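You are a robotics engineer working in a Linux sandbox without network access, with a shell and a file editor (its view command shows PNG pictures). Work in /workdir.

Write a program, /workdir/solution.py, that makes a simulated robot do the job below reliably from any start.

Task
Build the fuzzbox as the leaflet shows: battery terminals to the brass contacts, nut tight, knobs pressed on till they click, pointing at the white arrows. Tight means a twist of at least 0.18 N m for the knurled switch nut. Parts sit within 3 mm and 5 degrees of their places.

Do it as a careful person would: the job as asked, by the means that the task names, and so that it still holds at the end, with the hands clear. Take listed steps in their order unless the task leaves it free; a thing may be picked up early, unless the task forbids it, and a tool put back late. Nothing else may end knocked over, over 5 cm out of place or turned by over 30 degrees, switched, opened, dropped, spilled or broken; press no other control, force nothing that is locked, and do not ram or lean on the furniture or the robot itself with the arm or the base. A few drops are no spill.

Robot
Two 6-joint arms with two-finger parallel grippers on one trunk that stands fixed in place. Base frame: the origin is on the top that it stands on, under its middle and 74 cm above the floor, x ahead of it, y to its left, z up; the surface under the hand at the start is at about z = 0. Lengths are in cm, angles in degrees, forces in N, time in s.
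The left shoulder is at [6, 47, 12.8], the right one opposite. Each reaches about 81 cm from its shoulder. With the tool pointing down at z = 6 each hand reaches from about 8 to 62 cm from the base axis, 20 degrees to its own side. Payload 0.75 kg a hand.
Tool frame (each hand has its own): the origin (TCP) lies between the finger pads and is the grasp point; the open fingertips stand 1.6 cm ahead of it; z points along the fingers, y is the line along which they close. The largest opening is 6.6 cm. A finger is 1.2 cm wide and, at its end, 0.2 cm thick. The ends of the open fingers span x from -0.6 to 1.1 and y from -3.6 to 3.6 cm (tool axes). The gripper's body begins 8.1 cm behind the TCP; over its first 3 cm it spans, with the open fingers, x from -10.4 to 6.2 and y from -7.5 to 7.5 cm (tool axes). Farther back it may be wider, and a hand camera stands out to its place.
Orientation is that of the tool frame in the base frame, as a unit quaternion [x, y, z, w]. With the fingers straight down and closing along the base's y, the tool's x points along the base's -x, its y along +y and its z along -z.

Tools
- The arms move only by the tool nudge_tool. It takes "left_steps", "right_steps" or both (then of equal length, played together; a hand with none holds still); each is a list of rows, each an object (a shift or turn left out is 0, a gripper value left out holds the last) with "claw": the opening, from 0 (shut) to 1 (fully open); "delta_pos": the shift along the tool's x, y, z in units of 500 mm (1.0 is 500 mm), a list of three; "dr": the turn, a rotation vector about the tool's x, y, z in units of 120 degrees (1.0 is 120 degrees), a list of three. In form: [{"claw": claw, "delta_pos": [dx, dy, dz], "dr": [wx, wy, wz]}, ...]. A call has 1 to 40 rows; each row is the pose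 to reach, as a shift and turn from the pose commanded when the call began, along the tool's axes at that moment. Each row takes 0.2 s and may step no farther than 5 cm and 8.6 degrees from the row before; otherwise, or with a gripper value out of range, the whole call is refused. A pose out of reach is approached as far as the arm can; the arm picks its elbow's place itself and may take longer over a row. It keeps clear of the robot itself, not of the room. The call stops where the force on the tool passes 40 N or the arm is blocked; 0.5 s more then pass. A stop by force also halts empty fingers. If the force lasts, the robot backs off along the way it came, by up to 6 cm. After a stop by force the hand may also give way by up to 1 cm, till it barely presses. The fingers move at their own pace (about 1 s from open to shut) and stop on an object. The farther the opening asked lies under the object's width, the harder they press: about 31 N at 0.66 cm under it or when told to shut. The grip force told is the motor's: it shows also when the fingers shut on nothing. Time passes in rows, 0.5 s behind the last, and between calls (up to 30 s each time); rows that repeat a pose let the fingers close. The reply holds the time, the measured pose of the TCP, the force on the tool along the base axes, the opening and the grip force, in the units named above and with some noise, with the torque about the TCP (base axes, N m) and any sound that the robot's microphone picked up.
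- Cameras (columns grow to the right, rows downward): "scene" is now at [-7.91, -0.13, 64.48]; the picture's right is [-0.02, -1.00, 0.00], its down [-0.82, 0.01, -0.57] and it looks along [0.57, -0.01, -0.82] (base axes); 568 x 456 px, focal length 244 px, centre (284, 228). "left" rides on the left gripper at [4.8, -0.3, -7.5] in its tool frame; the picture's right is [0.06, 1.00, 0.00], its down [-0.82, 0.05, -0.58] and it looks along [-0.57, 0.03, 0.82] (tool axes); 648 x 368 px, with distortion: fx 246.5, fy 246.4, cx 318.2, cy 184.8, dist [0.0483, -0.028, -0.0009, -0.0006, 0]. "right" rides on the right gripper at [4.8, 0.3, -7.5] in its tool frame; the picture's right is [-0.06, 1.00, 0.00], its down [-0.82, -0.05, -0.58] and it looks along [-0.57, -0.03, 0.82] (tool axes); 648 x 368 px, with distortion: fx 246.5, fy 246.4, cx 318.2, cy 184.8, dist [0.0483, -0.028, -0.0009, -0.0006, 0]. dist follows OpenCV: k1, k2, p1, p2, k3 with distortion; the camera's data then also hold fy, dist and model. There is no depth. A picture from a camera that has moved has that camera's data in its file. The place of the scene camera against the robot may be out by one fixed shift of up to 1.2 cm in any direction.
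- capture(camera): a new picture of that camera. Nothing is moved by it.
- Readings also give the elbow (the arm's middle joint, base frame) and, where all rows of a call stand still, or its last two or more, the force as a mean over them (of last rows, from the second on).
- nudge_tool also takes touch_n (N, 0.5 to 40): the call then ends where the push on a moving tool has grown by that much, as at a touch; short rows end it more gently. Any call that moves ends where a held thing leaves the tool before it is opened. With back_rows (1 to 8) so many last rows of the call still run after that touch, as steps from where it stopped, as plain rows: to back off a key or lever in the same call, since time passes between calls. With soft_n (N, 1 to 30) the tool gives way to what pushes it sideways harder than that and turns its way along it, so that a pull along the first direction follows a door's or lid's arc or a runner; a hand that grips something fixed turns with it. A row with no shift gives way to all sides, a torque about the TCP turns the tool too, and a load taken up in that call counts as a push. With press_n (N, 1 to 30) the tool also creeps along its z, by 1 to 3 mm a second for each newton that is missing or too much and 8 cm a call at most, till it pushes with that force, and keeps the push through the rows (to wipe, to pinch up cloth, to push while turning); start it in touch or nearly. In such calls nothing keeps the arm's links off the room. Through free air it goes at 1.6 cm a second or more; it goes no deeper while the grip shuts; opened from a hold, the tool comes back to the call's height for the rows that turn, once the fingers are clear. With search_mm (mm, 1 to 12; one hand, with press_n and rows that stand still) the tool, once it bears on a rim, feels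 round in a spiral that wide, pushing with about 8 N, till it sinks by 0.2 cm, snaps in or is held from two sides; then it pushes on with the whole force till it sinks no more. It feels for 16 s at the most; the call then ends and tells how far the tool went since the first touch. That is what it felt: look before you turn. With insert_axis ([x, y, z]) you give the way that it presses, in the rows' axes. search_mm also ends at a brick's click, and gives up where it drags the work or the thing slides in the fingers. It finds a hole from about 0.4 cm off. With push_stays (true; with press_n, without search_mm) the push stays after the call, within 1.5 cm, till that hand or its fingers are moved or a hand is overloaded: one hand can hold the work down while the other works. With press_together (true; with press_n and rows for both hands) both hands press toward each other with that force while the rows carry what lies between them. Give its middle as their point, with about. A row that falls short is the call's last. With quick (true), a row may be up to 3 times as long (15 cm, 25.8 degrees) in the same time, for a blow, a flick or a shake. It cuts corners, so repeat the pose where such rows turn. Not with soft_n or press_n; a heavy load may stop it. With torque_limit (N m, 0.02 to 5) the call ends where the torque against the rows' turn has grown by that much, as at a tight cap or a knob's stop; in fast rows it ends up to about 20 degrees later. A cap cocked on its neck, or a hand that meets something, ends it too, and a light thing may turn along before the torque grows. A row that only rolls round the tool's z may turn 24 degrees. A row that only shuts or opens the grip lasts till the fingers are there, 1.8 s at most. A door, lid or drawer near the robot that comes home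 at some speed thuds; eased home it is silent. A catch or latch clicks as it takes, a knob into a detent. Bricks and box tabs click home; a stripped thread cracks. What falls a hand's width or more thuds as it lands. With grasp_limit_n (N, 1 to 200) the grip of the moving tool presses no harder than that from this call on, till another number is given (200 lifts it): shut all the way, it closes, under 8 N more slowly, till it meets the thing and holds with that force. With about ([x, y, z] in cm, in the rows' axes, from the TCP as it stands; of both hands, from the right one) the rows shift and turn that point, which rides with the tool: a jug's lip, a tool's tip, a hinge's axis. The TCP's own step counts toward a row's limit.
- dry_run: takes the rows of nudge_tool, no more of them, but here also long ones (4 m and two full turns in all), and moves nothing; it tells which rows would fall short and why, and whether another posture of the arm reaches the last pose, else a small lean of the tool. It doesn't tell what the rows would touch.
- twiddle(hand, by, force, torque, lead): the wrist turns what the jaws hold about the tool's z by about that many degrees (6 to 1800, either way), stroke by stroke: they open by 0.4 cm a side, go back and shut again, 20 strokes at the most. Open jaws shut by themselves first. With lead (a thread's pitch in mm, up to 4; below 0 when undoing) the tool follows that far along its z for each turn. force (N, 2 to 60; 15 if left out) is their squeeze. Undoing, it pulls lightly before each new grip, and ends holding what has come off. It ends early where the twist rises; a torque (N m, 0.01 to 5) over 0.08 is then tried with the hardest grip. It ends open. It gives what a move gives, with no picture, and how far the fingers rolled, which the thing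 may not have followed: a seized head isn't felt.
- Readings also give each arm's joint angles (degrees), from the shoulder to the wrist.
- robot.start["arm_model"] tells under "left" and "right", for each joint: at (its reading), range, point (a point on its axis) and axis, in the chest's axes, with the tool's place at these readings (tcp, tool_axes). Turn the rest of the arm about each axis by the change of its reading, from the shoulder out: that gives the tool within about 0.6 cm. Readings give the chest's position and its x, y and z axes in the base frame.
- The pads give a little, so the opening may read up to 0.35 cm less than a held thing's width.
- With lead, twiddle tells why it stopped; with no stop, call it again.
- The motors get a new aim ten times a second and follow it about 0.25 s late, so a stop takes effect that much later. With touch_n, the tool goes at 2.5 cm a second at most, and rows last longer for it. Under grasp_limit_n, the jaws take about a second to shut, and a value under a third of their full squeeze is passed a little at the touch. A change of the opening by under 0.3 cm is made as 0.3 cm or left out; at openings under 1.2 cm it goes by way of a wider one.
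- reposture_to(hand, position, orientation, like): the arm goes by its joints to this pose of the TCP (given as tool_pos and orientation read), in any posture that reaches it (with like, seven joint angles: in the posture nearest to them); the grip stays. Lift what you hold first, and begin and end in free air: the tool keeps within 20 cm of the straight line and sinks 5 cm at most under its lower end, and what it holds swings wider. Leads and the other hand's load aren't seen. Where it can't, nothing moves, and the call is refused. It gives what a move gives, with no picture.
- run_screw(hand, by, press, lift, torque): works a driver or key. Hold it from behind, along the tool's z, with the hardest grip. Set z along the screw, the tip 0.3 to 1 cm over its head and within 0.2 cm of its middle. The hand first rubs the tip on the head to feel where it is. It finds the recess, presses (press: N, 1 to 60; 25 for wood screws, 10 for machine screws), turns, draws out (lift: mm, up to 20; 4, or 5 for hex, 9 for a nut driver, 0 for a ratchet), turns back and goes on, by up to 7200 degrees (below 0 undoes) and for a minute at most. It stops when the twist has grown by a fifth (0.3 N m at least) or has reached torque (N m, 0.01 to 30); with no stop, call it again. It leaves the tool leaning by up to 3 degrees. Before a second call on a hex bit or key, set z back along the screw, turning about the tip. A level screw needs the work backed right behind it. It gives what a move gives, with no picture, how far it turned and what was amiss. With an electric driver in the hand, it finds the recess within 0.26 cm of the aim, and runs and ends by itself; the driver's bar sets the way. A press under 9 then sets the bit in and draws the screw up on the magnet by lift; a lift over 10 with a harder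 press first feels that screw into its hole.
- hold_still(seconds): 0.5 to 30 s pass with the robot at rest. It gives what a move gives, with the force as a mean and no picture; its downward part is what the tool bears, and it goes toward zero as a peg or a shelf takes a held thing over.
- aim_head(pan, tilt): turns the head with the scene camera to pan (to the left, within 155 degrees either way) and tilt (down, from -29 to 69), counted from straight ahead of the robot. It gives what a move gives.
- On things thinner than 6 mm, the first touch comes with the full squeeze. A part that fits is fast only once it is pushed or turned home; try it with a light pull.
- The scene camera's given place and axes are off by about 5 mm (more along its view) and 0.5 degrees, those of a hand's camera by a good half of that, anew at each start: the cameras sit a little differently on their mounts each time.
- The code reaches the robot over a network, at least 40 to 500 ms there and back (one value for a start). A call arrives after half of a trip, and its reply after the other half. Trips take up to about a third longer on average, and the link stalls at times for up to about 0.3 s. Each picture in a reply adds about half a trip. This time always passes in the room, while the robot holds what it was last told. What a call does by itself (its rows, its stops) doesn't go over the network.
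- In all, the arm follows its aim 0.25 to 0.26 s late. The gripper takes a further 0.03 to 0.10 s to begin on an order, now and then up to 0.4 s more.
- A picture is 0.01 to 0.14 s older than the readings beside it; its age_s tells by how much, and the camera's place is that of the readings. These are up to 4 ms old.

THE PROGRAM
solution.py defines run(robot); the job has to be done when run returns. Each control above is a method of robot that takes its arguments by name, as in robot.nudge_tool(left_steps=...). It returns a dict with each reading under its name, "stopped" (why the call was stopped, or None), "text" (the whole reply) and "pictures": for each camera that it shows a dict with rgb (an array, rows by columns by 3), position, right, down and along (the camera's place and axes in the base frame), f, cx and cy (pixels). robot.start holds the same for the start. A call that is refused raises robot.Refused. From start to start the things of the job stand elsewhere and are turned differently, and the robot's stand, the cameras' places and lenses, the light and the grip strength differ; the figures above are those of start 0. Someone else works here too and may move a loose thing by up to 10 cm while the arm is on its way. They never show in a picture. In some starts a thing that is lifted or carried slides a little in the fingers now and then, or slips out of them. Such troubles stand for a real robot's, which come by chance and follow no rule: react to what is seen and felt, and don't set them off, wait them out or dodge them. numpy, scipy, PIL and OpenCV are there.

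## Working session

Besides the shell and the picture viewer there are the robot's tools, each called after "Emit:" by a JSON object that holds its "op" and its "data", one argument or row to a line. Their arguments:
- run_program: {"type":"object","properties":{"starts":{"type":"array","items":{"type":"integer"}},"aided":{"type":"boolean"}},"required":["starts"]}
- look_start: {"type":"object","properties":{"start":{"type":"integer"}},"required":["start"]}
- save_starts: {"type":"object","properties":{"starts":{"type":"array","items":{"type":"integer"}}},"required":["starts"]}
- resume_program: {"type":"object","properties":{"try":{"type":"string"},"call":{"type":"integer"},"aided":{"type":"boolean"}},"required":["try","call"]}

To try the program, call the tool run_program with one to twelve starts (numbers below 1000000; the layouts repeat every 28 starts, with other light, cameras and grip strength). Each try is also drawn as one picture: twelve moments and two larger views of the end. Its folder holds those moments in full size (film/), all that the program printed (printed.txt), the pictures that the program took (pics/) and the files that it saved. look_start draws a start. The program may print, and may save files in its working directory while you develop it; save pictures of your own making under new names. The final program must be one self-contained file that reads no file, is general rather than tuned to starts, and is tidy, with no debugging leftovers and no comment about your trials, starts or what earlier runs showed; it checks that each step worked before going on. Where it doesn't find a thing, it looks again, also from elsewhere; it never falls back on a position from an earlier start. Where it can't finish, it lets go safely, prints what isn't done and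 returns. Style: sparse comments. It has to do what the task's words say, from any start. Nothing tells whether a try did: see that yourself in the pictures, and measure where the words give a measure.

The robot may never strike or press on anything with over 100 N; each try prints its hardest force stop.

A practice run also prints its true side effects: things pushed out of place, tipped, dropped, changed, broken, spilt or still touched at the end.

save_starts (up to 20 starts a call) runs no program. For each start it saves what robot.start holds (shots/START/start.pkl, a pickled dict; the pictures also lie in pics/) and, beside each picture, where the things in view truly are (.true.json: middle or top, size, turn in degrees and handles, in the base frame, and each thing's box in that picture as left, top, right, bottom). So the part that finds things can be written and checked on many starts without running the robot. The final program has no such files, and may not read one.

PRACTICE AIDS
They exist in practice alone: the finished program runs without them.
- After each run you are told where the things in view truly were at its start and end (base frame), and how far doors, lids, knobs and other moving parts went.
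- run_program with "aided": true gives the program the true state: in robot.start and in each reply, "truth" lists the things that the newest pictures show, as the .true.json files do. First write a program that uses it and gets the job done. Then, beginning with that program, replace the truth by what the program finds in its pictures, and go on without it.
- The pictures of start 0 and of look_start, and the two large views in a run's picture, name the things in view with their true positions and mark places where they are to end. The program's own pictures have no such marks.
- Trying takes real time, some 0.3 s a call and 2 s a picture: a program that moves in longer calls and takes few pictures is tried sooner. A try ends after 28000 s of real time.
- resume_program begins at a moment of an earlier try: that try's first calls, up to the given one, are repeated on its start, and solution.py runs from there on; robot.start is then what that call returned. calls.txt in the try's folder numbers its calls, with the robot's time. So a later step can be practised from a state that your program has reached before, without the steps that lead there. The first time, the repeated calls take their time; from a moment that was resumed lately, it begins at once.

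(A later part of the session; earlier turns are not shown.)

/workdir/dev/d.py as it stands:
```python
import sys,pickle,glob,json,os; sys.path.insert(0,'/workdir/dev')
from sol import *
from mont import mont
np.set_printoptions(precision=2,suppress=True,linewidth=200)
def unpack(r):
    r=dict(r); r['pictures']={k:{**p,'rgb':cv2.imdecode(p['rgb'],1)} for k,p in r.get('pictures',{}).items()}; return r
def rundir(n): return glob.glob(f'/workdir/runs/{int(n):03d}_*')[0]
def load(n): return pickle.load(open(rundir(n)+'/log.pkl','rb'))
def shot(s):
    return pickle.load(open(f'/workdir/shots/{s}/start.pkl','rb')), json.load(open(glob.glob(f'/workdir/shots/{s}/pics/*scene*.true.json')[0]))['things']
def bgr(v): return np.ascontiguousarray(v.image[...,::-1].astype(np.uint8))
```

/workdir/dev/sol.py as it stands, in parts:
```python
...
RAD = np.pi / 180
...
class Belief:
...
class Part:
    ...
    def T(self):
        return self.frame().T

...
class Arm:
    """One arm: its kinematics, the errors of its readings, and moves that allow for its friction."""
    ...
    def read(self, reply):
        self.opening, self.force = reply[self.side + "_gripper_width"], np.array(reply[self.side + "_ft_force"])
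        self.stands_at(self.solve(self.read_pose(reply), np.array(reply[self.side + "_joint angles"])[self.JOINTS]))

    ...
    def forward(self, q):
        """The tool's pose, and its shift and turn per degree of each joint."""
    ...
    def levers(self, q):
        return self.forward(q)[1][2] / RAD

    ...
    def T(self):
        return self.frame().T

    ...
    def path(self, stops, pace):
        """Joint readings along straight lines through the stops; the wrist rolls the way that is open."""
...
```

```bash
cd /workdir && grep -v 'circuit\| base BAD' runs/021_start4/printed.txt | sed 's/right_//g; s/joint angles[^|]*|//; s/gripper_//g; s/clock: [0-9.]* |//' | cut -c1-400
```

```text
[189] t=320.2 right to [26.2   2.89  6.96] yaw 109 err [0.07 0.02 0.58] [-1.    0.16  0.01] f [ 2.   1.2 14.5] w 1.81 
   offset [ 0.02  0.06  0.08 -0.15 -1.    0.01]  tool_pos: [27.06, 3.9, 7.21] | ft_force: [2.0, 1.2, 14.5] | mean force: [0.52, 1.38, 14.56] | wrist_torque: [-0.32, 0.07, -0.02] | width: 1.81 | force: 23.8 | joint angles: [67.4, 40.4, 0.0, 58.6, 0.2, 76.8, -43.5] ['stopped', 'text', 'clock', 'chest position', 'chest axes', 'head pan, tilt', 'pictures']
[190] t=321.6 right to [26.2   2.89  6.76] yaw 109 err [0.07 0.01 0.77] [-0.43  0.17 -0.19] f [ 1.   0.4 15. ] w 1.81 
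   offset [ 0.01  0.06  0.07 -0.17 -0.43 -0.19]  tool_pos: [27.06, 3.89, 7.21] | ft_force: [1.0, 0.4, 15.0] | mean force: [0.32, 0.66, 15.35] | wrist_torque: [-0.35, 0.07, -0.04] | width: 1.81 | force: 23.8 | joint angles: [67.3, 39.8, 0.0, 59.6, 0.5, 75.7, -43.5] ['stopped', 'text', 'clock', 'chest position', 'chest axes', 'head pan, tilt', 'pictures']
[191] t=322.9 right to [26.2   2.89  6.56] yaw 109 err [ 0.06 -0.03  0.85] [ 0.29 -0.22 -0.18] f [ 1.9 -0.1 16.5] w 1.81 
   offset [ 0.01  0.07 -0.05  0.21  0.3  -0.18]  tool_pos: [27.05, 3.86, 7.11] | ft_force: [1.9, -0.1, 16.5] | mean force: [0.65, -0.84, 16.32] | wrist_torque: [-0.36, 0.18, -0.01] | width: 1.81 | force: 24.1 |  heard: snap ['stopped', 'text', 'clock', 'chest position', 'chest axes', 'head pan, tilt', 'heard', 'pictures']
[192] t=324.3 right to [26.2   2.89  6.36] yaw 109 err [ 0.06 -0.02  1.05] [ 0.46 -0.19 -0.19] f [-0.2 -2.7 17.7] w 1.81 
   offset [-0.    0.07 -0.05  0.19  0.46 -0.19]  tool_pos: [27.05, 3.87, 7.11] | ft_force: [-0.2, -2.7, 17.7] | mean force: [0.51, -1.27, 17.13] | wrist_torque: [-0.32, 0.18, 0.03] | width: 1.81 | force: 24.1 | joint angles: [67.4, 39.0, 0.0, 61.4, 0.4, 73.8, -43.6] ['stopped', 'text', 'clock', 'chest position', 'chest axes', 'head pan, tilt', 'pictures']
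[193] t=325.7 right to [26.2   2.89  6.16] yaw 109 err [ 0.07 -0.02  1.25] [ 0.48 -0.35 -0.2 ] f [-0.3 -3.7 17.9] w 1.81 
   offset [-0.    0.08 -0.05  0.35  0.48 -0.2 ]  tool_pos: [27.05, 3.87, 7.11] | ft_force: [-0.3, -3.7, 17.9] | mean force: [-0.89, -3.58, 18.26] | wrist_torque: [-0.37, 0.15, 0.0] | width: 1.81 | force: 23.9 | joint angles: [67.4, 39.0, 0.0, 61.4, 0.4, 73.7, -43.6] ['stopped', 'text', 'clock', 'chest position', 'chest axes', 'head pan, tilt', 'pictures']
[194] t=327.1 right to [26.2   2.89  5.86] yaw 109 err [ 0.07 -0.01  1.54] [ 0.73 -0.4  -0.22] f [-0.5 -4.  20.1] w 1.81 
   offset [-0.02  0.08 -0.06  0.39  0.74 -0.22]  tool_pos: [27.05, 3.88, 7.11] | ft_force: [-0.5, -4.0, 20.1] | mean force: [-1.11, -4.47, 20.14] | wrist_torque: [-0.39, 0.19, 0.02] | width: 1.81 | force: 23.7 | joint angles: [67.4, 38.8, 0.0, 61.8, 0.4, 73.3, -43.6] ['stopped', 'text', 'clock', 'chest position', 'chest axes', 'head pan, tilt', 'pictures']
  [195] right knob ok  n=40/41 share=0.98 surprise=1.7 step=[ 0.1   0.03  0.08  1.19 -3.85 -1.48]
  [195] right cover ok  n=129/130 share=0.99 surprise=0.9 step=[-0.04 -0.   -0.01  0.04 -0.   -0.01]
   seen offset [ 0.11  0.02  0.04  1.74 -3.05 -1.63]
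[196] t=328.9 right to [26.21  2.84  7.41] yaw 110 err [ 0.1  -0.03  0.01] [-1.41  0.46  0.04] f [ 1.6  2.4 12. ] w 1.81 
  [198] right cover ok  n=134/135 share=0.99 surprise=1.2 step=[-0.01 -0.03  0.02  0.03 -0.08 -0.  ]
  [198] right knob ok  n=53/67 share=0.79 surprise=1.7 step=[ 0.1  -0.07  0.12  1.32 -1.89 -1.15]
   seen offset [ 0.16  0.02  0.13  0.85 -3.28 -1.08]
[199] t=332.2 right to [26.21  2.78  9.75] yaw 110 err [ 0.14 -0.04 -0.01] [ 0.05 -0.21 -0.31] f [ 0.7  0.6 -2.9] w 3.21 
[201] t=335.8 right to [26.13  3.03  9.09] yaw 110 err [ 0.08 -0.03  0.17] [ 0.05 -0.24 -0.15] f [-2.6 -8.8 -1.5] w 0.0 
CHECKPOINT k3 call 202
[203] t=337.6 right to [26.13  3.03  8.49] yaw 110 err [ 0.07 -0.01  0.1 ] [ 0.05 -0.25  0.04] f [0.  1.7 9.8] w 0.0 
 tool_pos: [26.94, 4.05, 8.3] | ft_force: [0.0, 1.7, 9.8] | mean force: [0.35, 0.75, 7.04] | wrist_torque: [-0.25, 0.03, -0.03] | width: 0.0 | force: 18.6 | joint angles: [68.8, 41.8, 0.0, 53.8, -3.2, 82.0, -42.9]
[204] t=338.9 right to [26.13  3.03  8.09] yaw 110 err [ 0.08 -0.01  0.5 ] [ 0.14 -0.31  0.04] f [-0.9 -1.7 11.9] w 0.0 
 tool_pos: [26.95, 4.05, 8.3] | ft_force: [-0.9, -1.7, 11.9] | mean force: [-0.85, -1.16, 12.04] | wrist_torque: [-0.34, 0.07, -0.06] | width: 0.0 | force: 18.2 | joint angles: [68.8, 41.8, 0.0, 53.8, -3.2, 81.9, -42.9]
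[205] t=340.3 right to [26.13  3.03  7.69] yaw 110 err [ 0.08 -0.02  0.9 ] [ 0.43 -0.52  0.01] f [ 0.3  0.  17.4] w 0.0 
 tool_pos: [26.95, 4.05, 8.31] | ft_force: [0.3, 0.0, 17.4] | mean force: [-0.12, 0.34, 17.23] | wrist_torque: [-0.4, 0.05, -0.03] | width: 0.0 | force: 18.2 | joint angles: [68.8, 41.5, 0.0, 54.4, -3.2, 81.3, -42.9]
[206] t=341.7 right to [26.13  3.03  7.39] yaw 110 err [ 0.08 -0.01  1.21] [ 0.68 -0.55  0.  ] f [-0.1  0.4 19.3] w 0.0 
 tool_pos: [26.95, 4.06, 8.32] | ft_force: [-0.1, 0.4, 19.3] | mean force: [0.28, -0.43, 18.86] | wrist_torque: [-0.43, 0.09, -0.05] | width: 0.0 | force: 18.3 | joint angles: [68.8, 41.2, 0.0, 54.9, -3.2, 80.8, -42.8]
[207] t=343.1 right to [26.13  3.03  7.09] yaw 110 err [ 0.09 -0.01  1.51] [ 0.68 -0.55  0.  ] f [-0.3 -2.5 21. ] w 0.0 
 tool_pos: [26.96, 4.06, 8.32] | ft_force: [-0.3, -2.5, 21.0] | mean force: [-1.08, -2.19, 19.88] | wrist_torque: [-0.45, 0.12, -0.09] | width: 0.0 | force: 18.0 | joint angles: [68.8, 41.2, 0.0, 54.9, -3.2, 80.7, -42.8]
[208] t=344.5 right to [26.13  3.03  6.79] yaw 110 err [ 0.09 -0.    1.8 ] [ 1.03 -0.66 -0.18] f [-0.9 -3.3 22.1] w 0.0 
 tool_pos: [26.96, 4.07, 8.32] | ft_force: [-0.9, -3.3, 22.1] | mean force: [-1.04, -2.82, 21.86] | wrist_torque: [-0.47, 0.09, -0.04] | width: 0.0 | force: 18.6 | joint angles: [68.8, 40.9, 0.0, 55.4, -3.2, 80.2, -42.8]
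[209] t=346.0 right to [26.13  3.03  6.49] yaw 110 err [ 0.1  -0.    2.11] [ 1.12 -0.73 -0.19] f [-1.3 -4.5 23.7] w 0.0 
 tool_pos: [26.97, 4.07, 8.33] | ft_force: [-1.3, -4.5, 23.7] | mean force: [-1.68, -4.4, 23.83] | wrist_torque: [-0.53, 0.12, -0.09] | width: 0.0 | force: 18.2 | joint angles: [68.8, 40.8, 0.0, 55.7, -3.2, 79.9, -42.7]
[211] t=347.5 right to [26.13  3.03 10.49] yaw 110 err [0.12 0.08 0.26] [-0.13 -0.1   0.02] f [-3.6 -8.6 -1.8] w 0.0 
[212] t=348.7 right to [26.13  3.03 10.49] yaw 110 err [0.05 0.19 0.16] [ 0.03 -0.07  0.01] f [ 3.8  8.5 -0.2] w 0.0 
  [214] right cover ok  n=241/245 share=0.98 surprise=0.8 step=[-0.04  0.04  0.04  0.11  0.08  0.08]
  [214] right knob ok  n=53/61 share=0.87 surprise=2.2 step=[-0.04  0.03  0.12  0.24  2.29 -0.21]
   seen offset [ 0.13  0.05  0.25  1.11 -1.03 -1.3 ]
```

```bash
cd /workdir
cat > tmp/k1.py <<'E'
import sys; sys.path.insert(0,'/workdir/dev')
from d import *
class R: pass
rb=R(); rb.start=unpack(load(13)[0]['reply']); arms={s:Arm(rb,s,Belief()) for s in('left','right')}
X=[];heard=[]
for r in (13,14,15,19,20,21):
    L=load(r); rep={e['n']:e['reply'] for e in L if e['name']=='nudge_tool'}
    heard+=[(r,n,x['heard']) for n,x in rep.items() if 'heard' in x]
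    for e in L:
        if e.get('kind')=='move' and e['n'] in rep and not(r==19 and e['n']>175):
            a=arms[e['side']]; x=rep[e['n']]; J=a.forward(e['q'])[1]
            tau=-(J[:3].T@np.array(x[e['side']+'_ft_force'])/RAD/100+J[3:].T@np.array(x[e['side']+'_wrist_torque']))
            X.append((tau,e['aim']-e['q'],a.levers(e['q']),e['way'],x[e['side']+'_ft_force'][2]))
tau,lag,lev,way,fz=(np.array(c) for c in zip(*X))
print(heard)
for j in range(6):
    A=np.c_[tau[:,j],np.ones(len(tau)),lev[:,j]] if j in(1,2,3,4) else np.c_[tau[:,j],np.ones(len(tau))]
    c=np.linalg.lstsq(A,lag[:,j],rcond=None)[0]; print(j,'deg/Nm',np.round(c,3).tolist(),'res %.2f'%np.std(A@c-lag[:,j]),'tau range',tau[:,j].min().round(2),tau[:,j].max().round(2))
    f=fz<4.5
    print('    free tau +',np.round([tau[f&(way[:,j]>0),j].mean(),tau[f&(way[:,j]>0),j].std()],2),' -',np.round([tau[f&(way[:,j]<0),j].mean(),tau[f&(way[:,j]<0),j].std()],2))
E
python3 tmp/k1.py
```

```text
[(21, 191, 'snap')]
0 deg/Nm [0.125, 0.017] res 0.18 tau range -0.69 1.09
    free tau + [0.23 0.31]  - [-0.04  0.3 ]
1 deg/Nm [0.173, 0.239, 0.006] res 0.77 tau range -1.83 12.33
    free tau + [0.52 0.85]  - [-0.63  0.83]
2 deg/Nm [0.191, 1.46, 0.049] res 0.40 tau range -2.77 5.74
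    free tau + [0.99 0.68]  - [-1.42  0.96]
3 deg/Nm [0.587, 0.201, 0.027] res 0.30 tau range -0.33 0.41
    free tau + [0.03 0.13]  - [-0.    0.11]
4 deg/Nm [-0.007, -0.239, 0.009] res 0.48 tau range -1.88 2.24
    free tau + [-0.39  1.08]  - [0.16 0.61]
5 deg/Nm [3.118, -0.075] res 0.28 tau range -0.06 0.06
    free tau + [0.01 0.02]  - [-0.    0.02]
```

```bash
cd /workdir && wc -l src/*.py dev/*.py && cat src/1_geom.py src/2_models.py
```

```text
    97 src/1_geom.py
   200 src/2_models.py
   190 src/3_vision.py
    66 src/3b_plan.py
    96 src/4_belief.py
   201 src/5_arm.py
   310 src/6_job.py
    30 dev/ba.py
    11 dev/build.py
    16 dev/cp.py
    11 dev/d.py
    33 dev/dbg.py
    15 dev/hooks.py
    91 dev/lib0.py
    22 dev/mont.py
    16 dev/rec.py
    13 dev/refit.py
    14 dev/show.py
  1160 dev/sol.py
   202 dev/vis.py
    18 dev/x1.py
    23 dev/x2.py
    23 dev/x3.py
    20 dev/x4.py
    34 dev/x5.py
    29 dev/x6.py
    21 dev/x7.py
    25 dev/x8.py
  2987 total
"""Builds the fuzzbox: battery, circuit board, cover, switch nut and three knobs.

Lengths are in cm and angles in degrees. Parts are found by colour, then measured by fitting the
edges of small solid models to the hand cameras' pictures. One Kalman filter holds the parts' poses
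and the errors of the arms and cameras, so that every picture also calibrates the robot.
"""
import cv2
import numpy as np
from scipy.spatial.transform import Rotation

RAD = np.pi / 180


class Trouble(Exception):
    pass


# ---------------------------------------------------------------- poses

def rot(v):
    return Rotation.from_rotvec(v, degrees=True).as_matrix()


def rotvec(R):
    return Rotation.from_matrix(R).as_rotvec(degrees=True)


def pose(p=(0, 0, 0), R=np.eye(3)):
    T = np.eye(4)
    T[:3, 3], T[:3, :3] = p, R
    return T


def flat(x=0, y=0, z=0, yaw=0):
    return pose((x, y, z), rot([0, 0, yaw]))


def hand_down(p, yaw, pitch=0):
    """Tool pose with the fingers down; at yaw 0 the camera is on the robot's side."""
    return pose(p, rot([0, 0, yaw]) @ rot([0, 180 - pitch, 0]))


def raised(T, height):
    return pose((0, 0, height)) @ T


def inv(T):
    return pose(-T[:3, :3].T @ T[:3, 3], T[:3, :3].T)


def apply(T, points):
    return np.asarray(points, float) @ T[:3, :3].T + T[:3, 3]


def bump(T, step):
    return T @ pose(step[:3], rot(step[3:]))


def gap(A, B):
    """The step, in the axes of A, that bumps A to B."""
    D = inv(A) @ B
    return np.r_[D[:3, 3], rotvec(D[:3, :3])]


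def adjoint(T):
    """Turns a small step of T's parent frame into the step that T makes in its own axes."""
    R, p = T[:3, :3], T[:3, 3]
    A = np.zeros((6, 6))
    A[:3, :3] = A[3:, 3:] = R.T
    A[:3, 3:] = R.T @ np.cross(p, np.eye(3)) * RAD
    return A


def heading(T):
    return np.arctan2(T[1, 0], T[0, 0]) / RAD


def tilt(T):
    return np.arccos(np.clip(T[2, 2], -1, 1)) / RAD


def wrap(angle):
    return (angle + 180) % 360 - 180


def norm(v):
    return np.linalg.norm(v, axis=-1)


def unit(v):
    return v / np.maximum(norm(v), 1e-9)[..., None]


def spread(*sigmas):
    return np.diag(np.square(sigmas, dtype=float))


# ---------------------------------------------------------------- solid models

def tone(rgb):
    """Log brightness and two log colour ratios: a colour cast only shifts them."""
    r, g, b = np.moveaxis(np.log(np.asarray(rgb, np.float32) + 12), -1, 0)
    return np.stack([(r + g + b) / 3, r - b, g - (r + b) / 2], -1)


# typical colour, spread of brightness, spread of hue
PAINTS = {
    "any": ((128, 128, 128), 9, 9),
    "mat": ((72, 105, 138), .3, .08),
    "wood": ((190, 160, 120), .35, .1),
    "plate": ((150, 138, 132), .6, .08),
    "black": ((33, 31, 32), .35, .2),
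    "blue": ((30, 42, 110), .4, .15),
    "brass": ((160, 115, 40), .6, .15),
    "steel": ((130, 125, 122), 1.2, .2),
    "tin": ((140, 125, 112), .5, .1),
    "mirror": ((128, 128, 128), 9, 9),
    "green": ((25, 78, 35), .35, .15),
    "orange": ((235, 115, 40), .3, .15),
    "yellow": ((225, 200, 55), .35, .15),
    "white": ((235, 230, 225), .2, .08),
    "finger": ((40, 36, 35), .35, 2),
    "light": ((140, 140, 140), .4, 2),
}
PAINT = {name: i for i, name in enumerate(PAINTS)}
TONE = tone([colour for colour, _, _ in PAINTS.values()])
TONE_VAR = np.square([(light, hue, .7 * hue) for _, light, hue in PAINTS.values()])


def line_points(ends):
    points, tangents = [], []
    for a, b in ends:
        n = int(norm(b - a) / .16 + .513) + 1
        points.append(a + (b - a) * ((np.arange(n) + .5) / n)[:, None])
        tangents.append(np.tile(unit(b - a), (n, 1)))
    return np.vstack(points), np.vstack(tangents)


class Solid:
    """A convex body between two level polygons, both given anticlockwise."""

    def __init__(self, paint, low, high, edges=True):
        self.paint, self.edges = PAINT[paint], edges
        self.low, self.high = low, high = np.array(low, float), np.array(high, float)
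        self.z = low[0, 2], high[0, 2]
        self.thin = self.z[1] - self.z[0] < .05
        sides = unit(np.cross(np.roll(low, -1, 0) - low, high - low))
        self.normals = np.vstack([sides, [0, 0, 1], [0, 0, -1]])
        self.offsets = np.r_[(sides * low).sum(1), self.z[1], -self.z[0]]
        self.points, self.tangents = self.rims()

    def rims(self):
        ends = list(zip(self.high, np.roll(self.high, -1, 0)))
        if not self.thin:
            ends += [*zip(self.low, np.roll(self.low, -1, 0)), *zip(self.low, self.high)]
        return line_points(ends)

    def outline(self, eye):
        return self.points, self.tangents


class Cone(Solid):
    def __init__(self, paint, x, y, r0, r1, z0, z1, edges=True):
        self.axis, self.radii = np.array([x, y], float), (r0, r1)
        angles = np.linspace(0, 2 * np.pi, 24 if r0 > .6 else 14, endpoint=False)
        grow = 2 / (1 + np.cos(angles[1] / 2))
        super().__init__(paint, self.ring(grow * r0, z0, angles), self.ring(grow * r1, z1, angles), edges)

    def ring(self, r, z, angles):
        return np.c_[self.axis + r * np.c_[np.cos(angles), np.sin(angles)], np.full(len(angles), z)]

    def rims(self):
        points, tangents = [], []
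        for r, z in list(zip(self.radii, self.z))[int(self.thin):]:
            angles = np.linspace(0, 2 * np.pi, int(r * 41.3) + 6, endpoint=False)
            points.append(self.ring(r, z, angles))
            tangents.append(np.c_[-np.sin(angles), np.cos(angles), 0 * angles])
        return np.vstack(points), np.vstack(tangents)

    def outline(self, eye):
        if self.thin:
            return self.points, self.tangents
        (r0, r1), (z0, z1), away = self.radii, self.z, eye[:2] - self.axis
        cosine = (r0 + (r1 - r0) * (eye[2] - z0) / (z1 - z0)) / max(norm(away), 1e-6)
        angles = np.arctan2(away[1], away[0]) + np.array([1, -1]) * np.arccos(np.clip(cosine, -1, 1))
        points, tangents = line_points(zip(self.ring(r0, z0, angles), self.ring(r1, z1, angles)))
        return np.vstack([self.points, points]), np.vstack([self.tangents, tangents])


def oblong(x0, x1, y0, y1, z):
    (x0, x1), (y0, y1) = sorted((x0, x1)), sorted((y0, y1))
    return [(x0, y0, z), (x1, y0, z), (x1, y1, z), (x0, y1, z)]


def box(paint, x0, x1, y0, y1, z0, z1, edges=True):
    return Solid(paint, oblong(x0, x1, y0, y1, z0), oblong(x0, x1, y0, y1, z1), edges)


def decal(paint, corners, z):
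    return Solid(paint, [(x, y, z) for x, y in corners], [(x, y, z + .005) for x, y in corners])


# Each part has its origin under its middle. On the base, +x is the switch's end and +y the arrows' side.
PLATE_TOP, POST_TOP, PIN_TOP, BUTTON_TOP, COVER_HEIGHT = .3, 2.12, 3.12, 5.63, 3.4
SHAFTS, SWITCH = (-5.6, -2.2, 1.2), 5.6
BOARD_X, BATTERY_X = -1.9, -2.47


def base_model():
    model = [box("mat", -8, 8, -2.9, 2.9, 0, PLATE_TOP - .02, edges=False),
             box("plate", -8, 8, -2.9, 2.9, PLATE_TOP - .02, PLATE_TOP),
             box("blue", SWITCH - .87, SWITCH + .87, -.87, .87, PLATE_TOP, 3.375),
             Cone("steel", SWITCH, 0, .6, .6, 3.375, 4.65),
             Cone("steel", SWITCH, 0, .4, .4, 4.65, 5.15),
             Cone("steel", SWITCH, 0, .5, .5, 5.15, BUTTON_TOP - .12),
             Cone("steel", SWITCH, 0, .5, .35, BUTTON_TOP - .12, BUTTON_TOP),
             box("black", .03, .3, -1.67, 1.67, PLATE_TOP, 1.11),
             box("black", -5.28, -5, -1.41, 1.41, PLATE_TOP, 1.59)]
    for side in (1, -1):
        model += [box("black", -1.06, .3, side * 1.41, side * 1.67, PLATE_TOP, 1.11),
                  box("black", -5.28, -3.91, side * 1.41, side * 1.67, PLATE_TOP, 1.11),
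                  box("brass", -5.45, -5.01, side * .17, side * 1.1, .69, 2)]
        for end in (1, -1):
            model += [Cone("any", BOARD_X + end * 4.9, side * 1.6, .42, .42, PLATE_TOP, POST_TOP, edges=False),
                      box("any", end * 7.1, end * 7.7, side * 2, side * 2.6, PLATE_TOP, .8, edges=False)]
        model.append(Cone("any", BOARD_X + side * 4.9, 1.6, .22, .15, POST_TOP, PIN_TOP, edges=False))
    return model


def battery_model():
    return [box("yellow", -2.05, 2.4, -1.3, 1.3, 0, 1.67),
            Solid("yellow", oblong(-2.05, 2.4, -1.3, 1.3, 1.67), oblong(-1.97, 2.32, -1.22, 1.22, 1.75)),
            box("black", -1.97, -.68, -1.24, 1.24, 1.75, 1.755),
            box("any", -2.4, -2.05, -1, 1, .45, 1.3, edges=False),
            box("any", -.5, 2.05, -1.05, 1.05, 1.75, 1.755, edges=False)]


def board_model():
    model = [box("green", -5.5, 5.5, -2.2, 2.2, 0, .16)]
    for x in np.subtract(SHAFTS, BOARD_X):
        model += [Cone("any", x, 0, .8, .8, .16, 1.14, edges=False),
                  Cone("tin", x, 0, .8, .8, 1.14, 1.17),
                  Cone("brass", x, 0, .4, .4, 1.17, 1.67),
                  Cone("steel", x, 0, .29, .29, 1.67, 2.55),
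                  Cone("steel", x, 0, .29, .15, 2.55, 2.9)]
    return model + [Cone("any", x, -.85, .3, .3, .16, 1, edges=False) for x in (-2, 1.45, 4.7)]


def cover_model():
    top, shoulder = COVER_HEIGHT, COVER_HEIGHT - .15
    model = [box("orange", -8, 8, -2.9, 2.9, 0, shoulder),
             Solid("orange", oblong(-8, 8, -2.9, 2.9, shoulder), oblong(-7.85, 7.85, -2.75, 2.75, top)),
             Cone("any", SWITCH, 0, .65, .65, top, top + .005, edges=False)]
    for x in SHAFTS:
        model += [Cone("any", x, 0, .48, .48, top, top + .005, edges=False),
                  decal("white", [(x, 1.2), (x + .48, 2.25), (x - .48, 2.25)], top)]
    return model


def nut_model():
    return [Cone("any", 0, 0, 1.32, 1.32, 0, 1.19, edges=False),
            Cone("mirror", 0, 0, 1.33, 1.33, 1.19, 1.2),
            Cone("any", 0, 0, .645, .645, 1.2, 1.205)]


def knob_model():
    return [Cone("black", 0, 0, 1, .89, 0, 1.7), box("white", -.115, .115, 0, .92, 1.7, 1.71)]


def finger_section(side, opening, z):
    """Corners of a finger's cross section at height z of the tool frame."""
    x0, x1, y0, y1 = np.array([-.127, .866, -.025, .1]) + (1.7 - z) * np.array([-.362, .224, .102, .39])
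    return oblong(x0, x1, side * (opening / 2 + y0), side * (opening / 2 + y1), z)


def fingers_model(opening):
    model = [box("light", -90, 90, -90, 90, 30, 31, edges=False)]
    for side in (1, -1):
        model += [Solid("finger", finger_section(side, opening, -1.4), finger_section(side, opening, 1.7)),
                  box("any", -3, 4, side * (opening / 2 - .2), side * (opening / 2 + 3), -5, -1.3, edges=False)]
    return model


def cast(scene, eye, rays):
    """Distance to, and paint of, the first solid along each ray."""
    nearest, paint = np.full(len(rays), np.inf), np.zeros(len(rays), int)
    for model, T in scene:
        origin, directions = apply(inv(T), eye), (rays @ T[:3, :3]).T
        for solid in model:
            slope = solid.normals @ directions
            t = (solid.offsets - solid.normals @ origin)[:, None] / np.where(abs(slope) < 1e-9, 1e-9, slope)
            enter, leave = np.where(slope < 0, t, -np.inf).max(0), np.where(slope < 0, np.inf, t).min(0)
            hit = (enter < leave) & (enter > 0) & (enter < nearest)
            nearest[hit], paint[hit] = enter[hit], solid.paint
    return nearest, paint
```

```bash
cd /workdir && cat src/5_arm.py
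```

```text
# ---------------------------------------------------------------- arms

class Arm:
    """One arm: its kinematics, the errors of its readings, and moves that allow for its friction."""

    JOINTS = [0, 1, 3, 4, 5, 6]
    PLAY = np.array([.07, .1, .1, .15, .15, .15])
    # How far a joint stays behind its aim: by sag and by friction, each plus a part per cm of gravity's lever
    SAG, SAG_RATE = np.array([0, .1, -1.1, 0, .07, 0]), np.array([0, .027, -.024, .04, .02, 0])
    RUB, RUB_RATE = np.array([.2, .15, .4, .25, .32, .32]), np.array([0, -.018, -.005, 0, 0, 0])
    LEAST_REVERSAL = np.array([.04, .2, .1, .1, .1, .15])

    def __init__(self, robot, side, belief):
        self.robot, self.side, self.belief = robot, side, belief
        start = robot.start
        spec, chest = start["arm_model"][side], np.array(start["chest position"])
        self.q0, self.limits = (np.array(spec[key])[self.JOINTS] for key in ("at", "range"))
        self.pivots, self.axes = np.array(spec["point"])[self.JOINTS] + chest, unit(np.array(spec["axis"])[self.JOINTS])
        self.tool0 = pose(spec["tcp"] + chest, Rotation.from_matrix(np.transpose(spec["tool_axes"])).as_matrix())
        self.sense = -np.sign(self.axes[0, 2])
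        self.mount = inv(self.read_pose(start)) @ camera_pose(start["pictures"][side])
        self.offsets = belief.add(spread(1.5, 2, 2, 2, 2, 2))
        self.flex = belief.add(spread(0, .015, .015, .02, .02, 0))
        self.play = belief.add(spread(*self.PLAY))
        into_camera = adjoint(self.mount)
        self.mount_error = belief.add(into_camera @ spread(.22, .22, .27, .3, .3, .3) @ into_camera.T)
        self.q, self.way, self.trim = self.q0, np.ones(6), np.zeros((2, 6))
        self.read(start)
        self.sent = self.read_pose(start)

    def read_pose(self, reply):
        return pose(reply[self.side + "_tool_pos"], Rotation.from_quat(reply[self.side + "_orientation"]).as_matrix())

    def read(self, reply):
        self.opening, self.force = reply[self.side + "_gripper_width"], np.array(reply[self.side + "_ft_force"])
        self.stands_at(self.solve(self.read_pose(reply), np.array(reply[self.side + "_joint angles"])[self.JOINTS]))

    def stands_at(self, q):
        travel = abs(q - self.q)
        self.belief.fade(self.play, np.exp(-travel / 25 - travel.max() / 100 - .3 * np.tanh(travel)), self.PLAY)
        self.q = q

    def forward(self, q):
        """The tool's pose, and its shift and turn per degree of each joint."""
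        T, axes, pivots = np.eye(4), [], []
        for axis, pivot, R in zip(self.axes, self.pivots, rot(self.axes * (q - self.q0)[:, None])):
            axes.append(T[:3, :3] @ axis)
            pivots.append(apply(T, pivot))
            T = T @ pose(pivot - R @ pivot, R)
        T = T @ self.tool0
        return T, np.vstack([np.cross(axes, T[:3, 3] - pivots).T * RAD, np.transpose(axes)])

    def solve(self, T, q):
        for _ in range(25):
            now, J = self.forward(q)
            miss = np.r_[T[:3, 3] - now[:3, 3], rotvec(T[:3, :3] @ now[:3, :3].T)]
            step = np.linalg.solve(J.T @ J + 1e-5 * np.eye(6), J.T @ miss)
            q = q + step / max(1, abs(step).max() / 20)
            if abs(step).max() < 1e-3:
                break
        return q

    def levers(self, q):
        return self.forward(q)[1][2] / RAD

    def error(self, q):
        """True minus read joint angles."""
        x = self.belief.x
        return x[self.offsets] + x[self.play] + x[self.flex] * (self.levers(q) + [0, 45, 30, 0, 0, 0])

    def frame(self):
        T, J = self.forward(self.q + self.error(self.q))
        J = np.vstack([T[:3, :3].T @ J[:3], T[:3, :3].T @ J[3:]])
        slope = np.zeros((6, Belief.SIZE))
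        slope[:, self.offsets] = slope[:, self.play] = J
        slope[:, self.flex] = J * (self.levers(self.q) + [0, 45, 30, 0, 0, 0])
        return Frame(T, slope)

    @property
    def T(self):
        return self.frame().T

    def camera(self):
        return self.frame() @ self.belief.frame(self.mount, self.mount_error)

    def look(self):
        view = View(self.robot.capture(camera=self.side)["pictures"][self.side])
        self.stands_at(self.solve(view.T @ inv(self.mount), self.q))
        view.T, view.arm = self.camera().T, self
        view.hide_fingers(self.T, self.opening)
        return view

    def joints_for(self, T, q):
        """The reading at which the tool truly stands at T, or None if that is out of easy reach."""
        true = self.solve(T, q + self.error(q))
        q = true - self.error(true - self.error(q))
        easy = (q > self.limits[:, 0] + 4).all() and (q < self.limits[:, 1] - 4).all() and q[2] > 8 and q[4] > 8
        return q if easy and norm(self.forward(true)[0][:3, 3] - T[:3, 3]) < .01 else None

    def posture(self, T):
        """Like joints_for, from scratch: elbow up and the wrist not wound."""
        away = T[:3, 3] - self.pivots[0]
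        bearing = np.arctan2(away[1], away[0]) / RAD
        roll = wrap(heading(T) - 180 - bearing)
        return self.joints_for(T, np.array([-self.sense * bearing, 10, 90, 0, 80, self.sense * roll]))

    def lag(self, q, way):
        levers = self.levers(q)
        return (self.SAG + self.SAG_RATE * levers + way * (self.RUB + self.RUB_RATE * levers)
                + np.where(way > 0, *self.trim))

    def path(self, stops, pace):
        """Joint readings along straight lines through the stops; the wrist rolls the way that is open."""
        T, q, path = self.T, self.q, []
        for stop in stops:
            end = self.posture(stop)
            if end is None:
                raise Trouble(f"the {self.side} arm can't reach {np.round(stop[:3, 3])}")
            roll = self.sense * (end[5] - q[5] - end[0] + q[0])
            rest = rotvec(stop[:3, :3] @ (rot([0, 0, roll]) @ T[:3, :3]).T)
            shift, first = stop[:3, 3] - T[:3, 3], q
            count = int(max(norm(shift) / 2.5, (abs(roll) + norm(rest)) / 6.5) / pace) + 1
            for s in np.arange(1, count + 1) / count:
                q = self.joints_for(pose(T[:3, 3] + s * shift, rot(s * rest) @ rot([0, 0, s * roll]) @ T[:3, :3]), q)
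                if q is None:
                    q = first + s * (end - first)
                path.append(q)
            T = stop
        return path

    def spare_shoulder(self, q, least):
        """Keeps the shoulder from rising, as its friction is the worst; a slight lean of the hand makes up for it."""
        J, others = self.forward(q)[1] * np.array([30, 30, 30, 1, 1, 1])[:, None], [0, 2, 3, 4, 5]
        more = np.clip(least - q[1], 0, 1.2)
        return q + more * np.insert(np.linalg.lstsq(J[:, others], -J[:, 1], rcond=None)[0], 1, 1)

    def move(self, *stops, pace=1., opening=None, sinking=False, touching=False, rest=1, **options):
        """Goes through the stops, aiming each joint ahead by its friction and learning from what is left over."""
        at, way, aims, before = self.q, self.way.copy(), [], self.q
        for q in self.path(stops, pace):
            if sinking or touching:
                q = self.spare_shoulder(q, self.q[1] + .01)
            turns_back = (q - at) * way < -self.LEAST_REVERSAL
            moves = turns_back | ((q - at) * way > 0)
            way = np.where(turns_back, -way, way)
            if touching or sinking and q[1] >= self.q[1]:
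                way[1], moves[1] = 1, True
            at = np.where(moves, q, at)
            aims.append(at + self.lag(at, way) - way * self.LEAST_REVERSAL * ~moves)
        reply = self.send([self.forward(aim)[0] for aim in aims + aims[-1:] * rest], opening, **options)
        if reply["stopped"] is None and not touching:
            miss = np.clip(aims[-1] - self.q - self.lag(self.q, way), -.6, .6)
            telling = ((self.q - before) * way > .08) | (miss * way > 0)
            self.trim += telling * miss * np.where([way > 0, way < 0], .35, .2)
        self.way = way
        return reply

    def reach(self, T, across=.15, along=.2, tries=3, **options):
        """Moves to T and mends what is left over."""
        for _ in range(tries):
            self.move(T, **options)
            miss = T[:3, 3] - self.T[:3, 3]
            if norm(miss[:2]) < across and abs(miss[2]) < along:
                break

    def relax(self, **options):
        """Aims every joint at the middle of its friction, where it stays put best."""
        return self.send([self.forward(self.q + (self.lag(self.q, 1) + self.lag(self.q, -1)) / 2)[0]], **options)

    def resync(self):
        """Gives the arm, which must be in free air, a known aim again."""
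        aim = self.forward(self.q + self.lag(self.q, self.way))[0]
        self.read(self.robot.reposture_to(hand=self.side, position=list(aim[:3, 3]), like=list(np.insert(self.q, 2, 0)),
                                          orientation=list(Rotation.from_matrix(aim[:3, :3]).as_quat())))
        self.sent = aim

    def grip(self, opening, **options):
        return self.send([self.sent] * (2 if opening else 5), opening, **options)

    def send(self, poses, opening=None, **options):
        """Commands the poses in turn, in rows short enough for the robot."""
        rows, last = [], self.sent
        for T in poses:
            step = gap(last, T)
            count = int(max(norm(step[:3]) / 4.8, norm(step[3:]) / 8.3)) + 1
            rows += [bump(last, step * (i + 1) / count) for i in range(count)]
            last = T
        size = int(np.ceil(len(rows) / np.ceil(len(rows) / 20)))
        for i in range(0, len(rows), size):
            steps = [gap(self.sent, T) for T in rows[i:i + size]]
            steps = [{"delta_pos": list(step[:3] / 50), "dr": list(step[3:] / 120)} for step in steps]
            if opening is not None:
                steps[0]["claw"] = float(np.clip(opening / 6.6, 0, 1))
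            reply = self.robot.nudge_tool(**{self.side + "_steps": steps}, **options)
            self.sent = rows[i:i + size][-1]
            self.read(reply)
            if reply["stopped"]:
                break
        return reply
```

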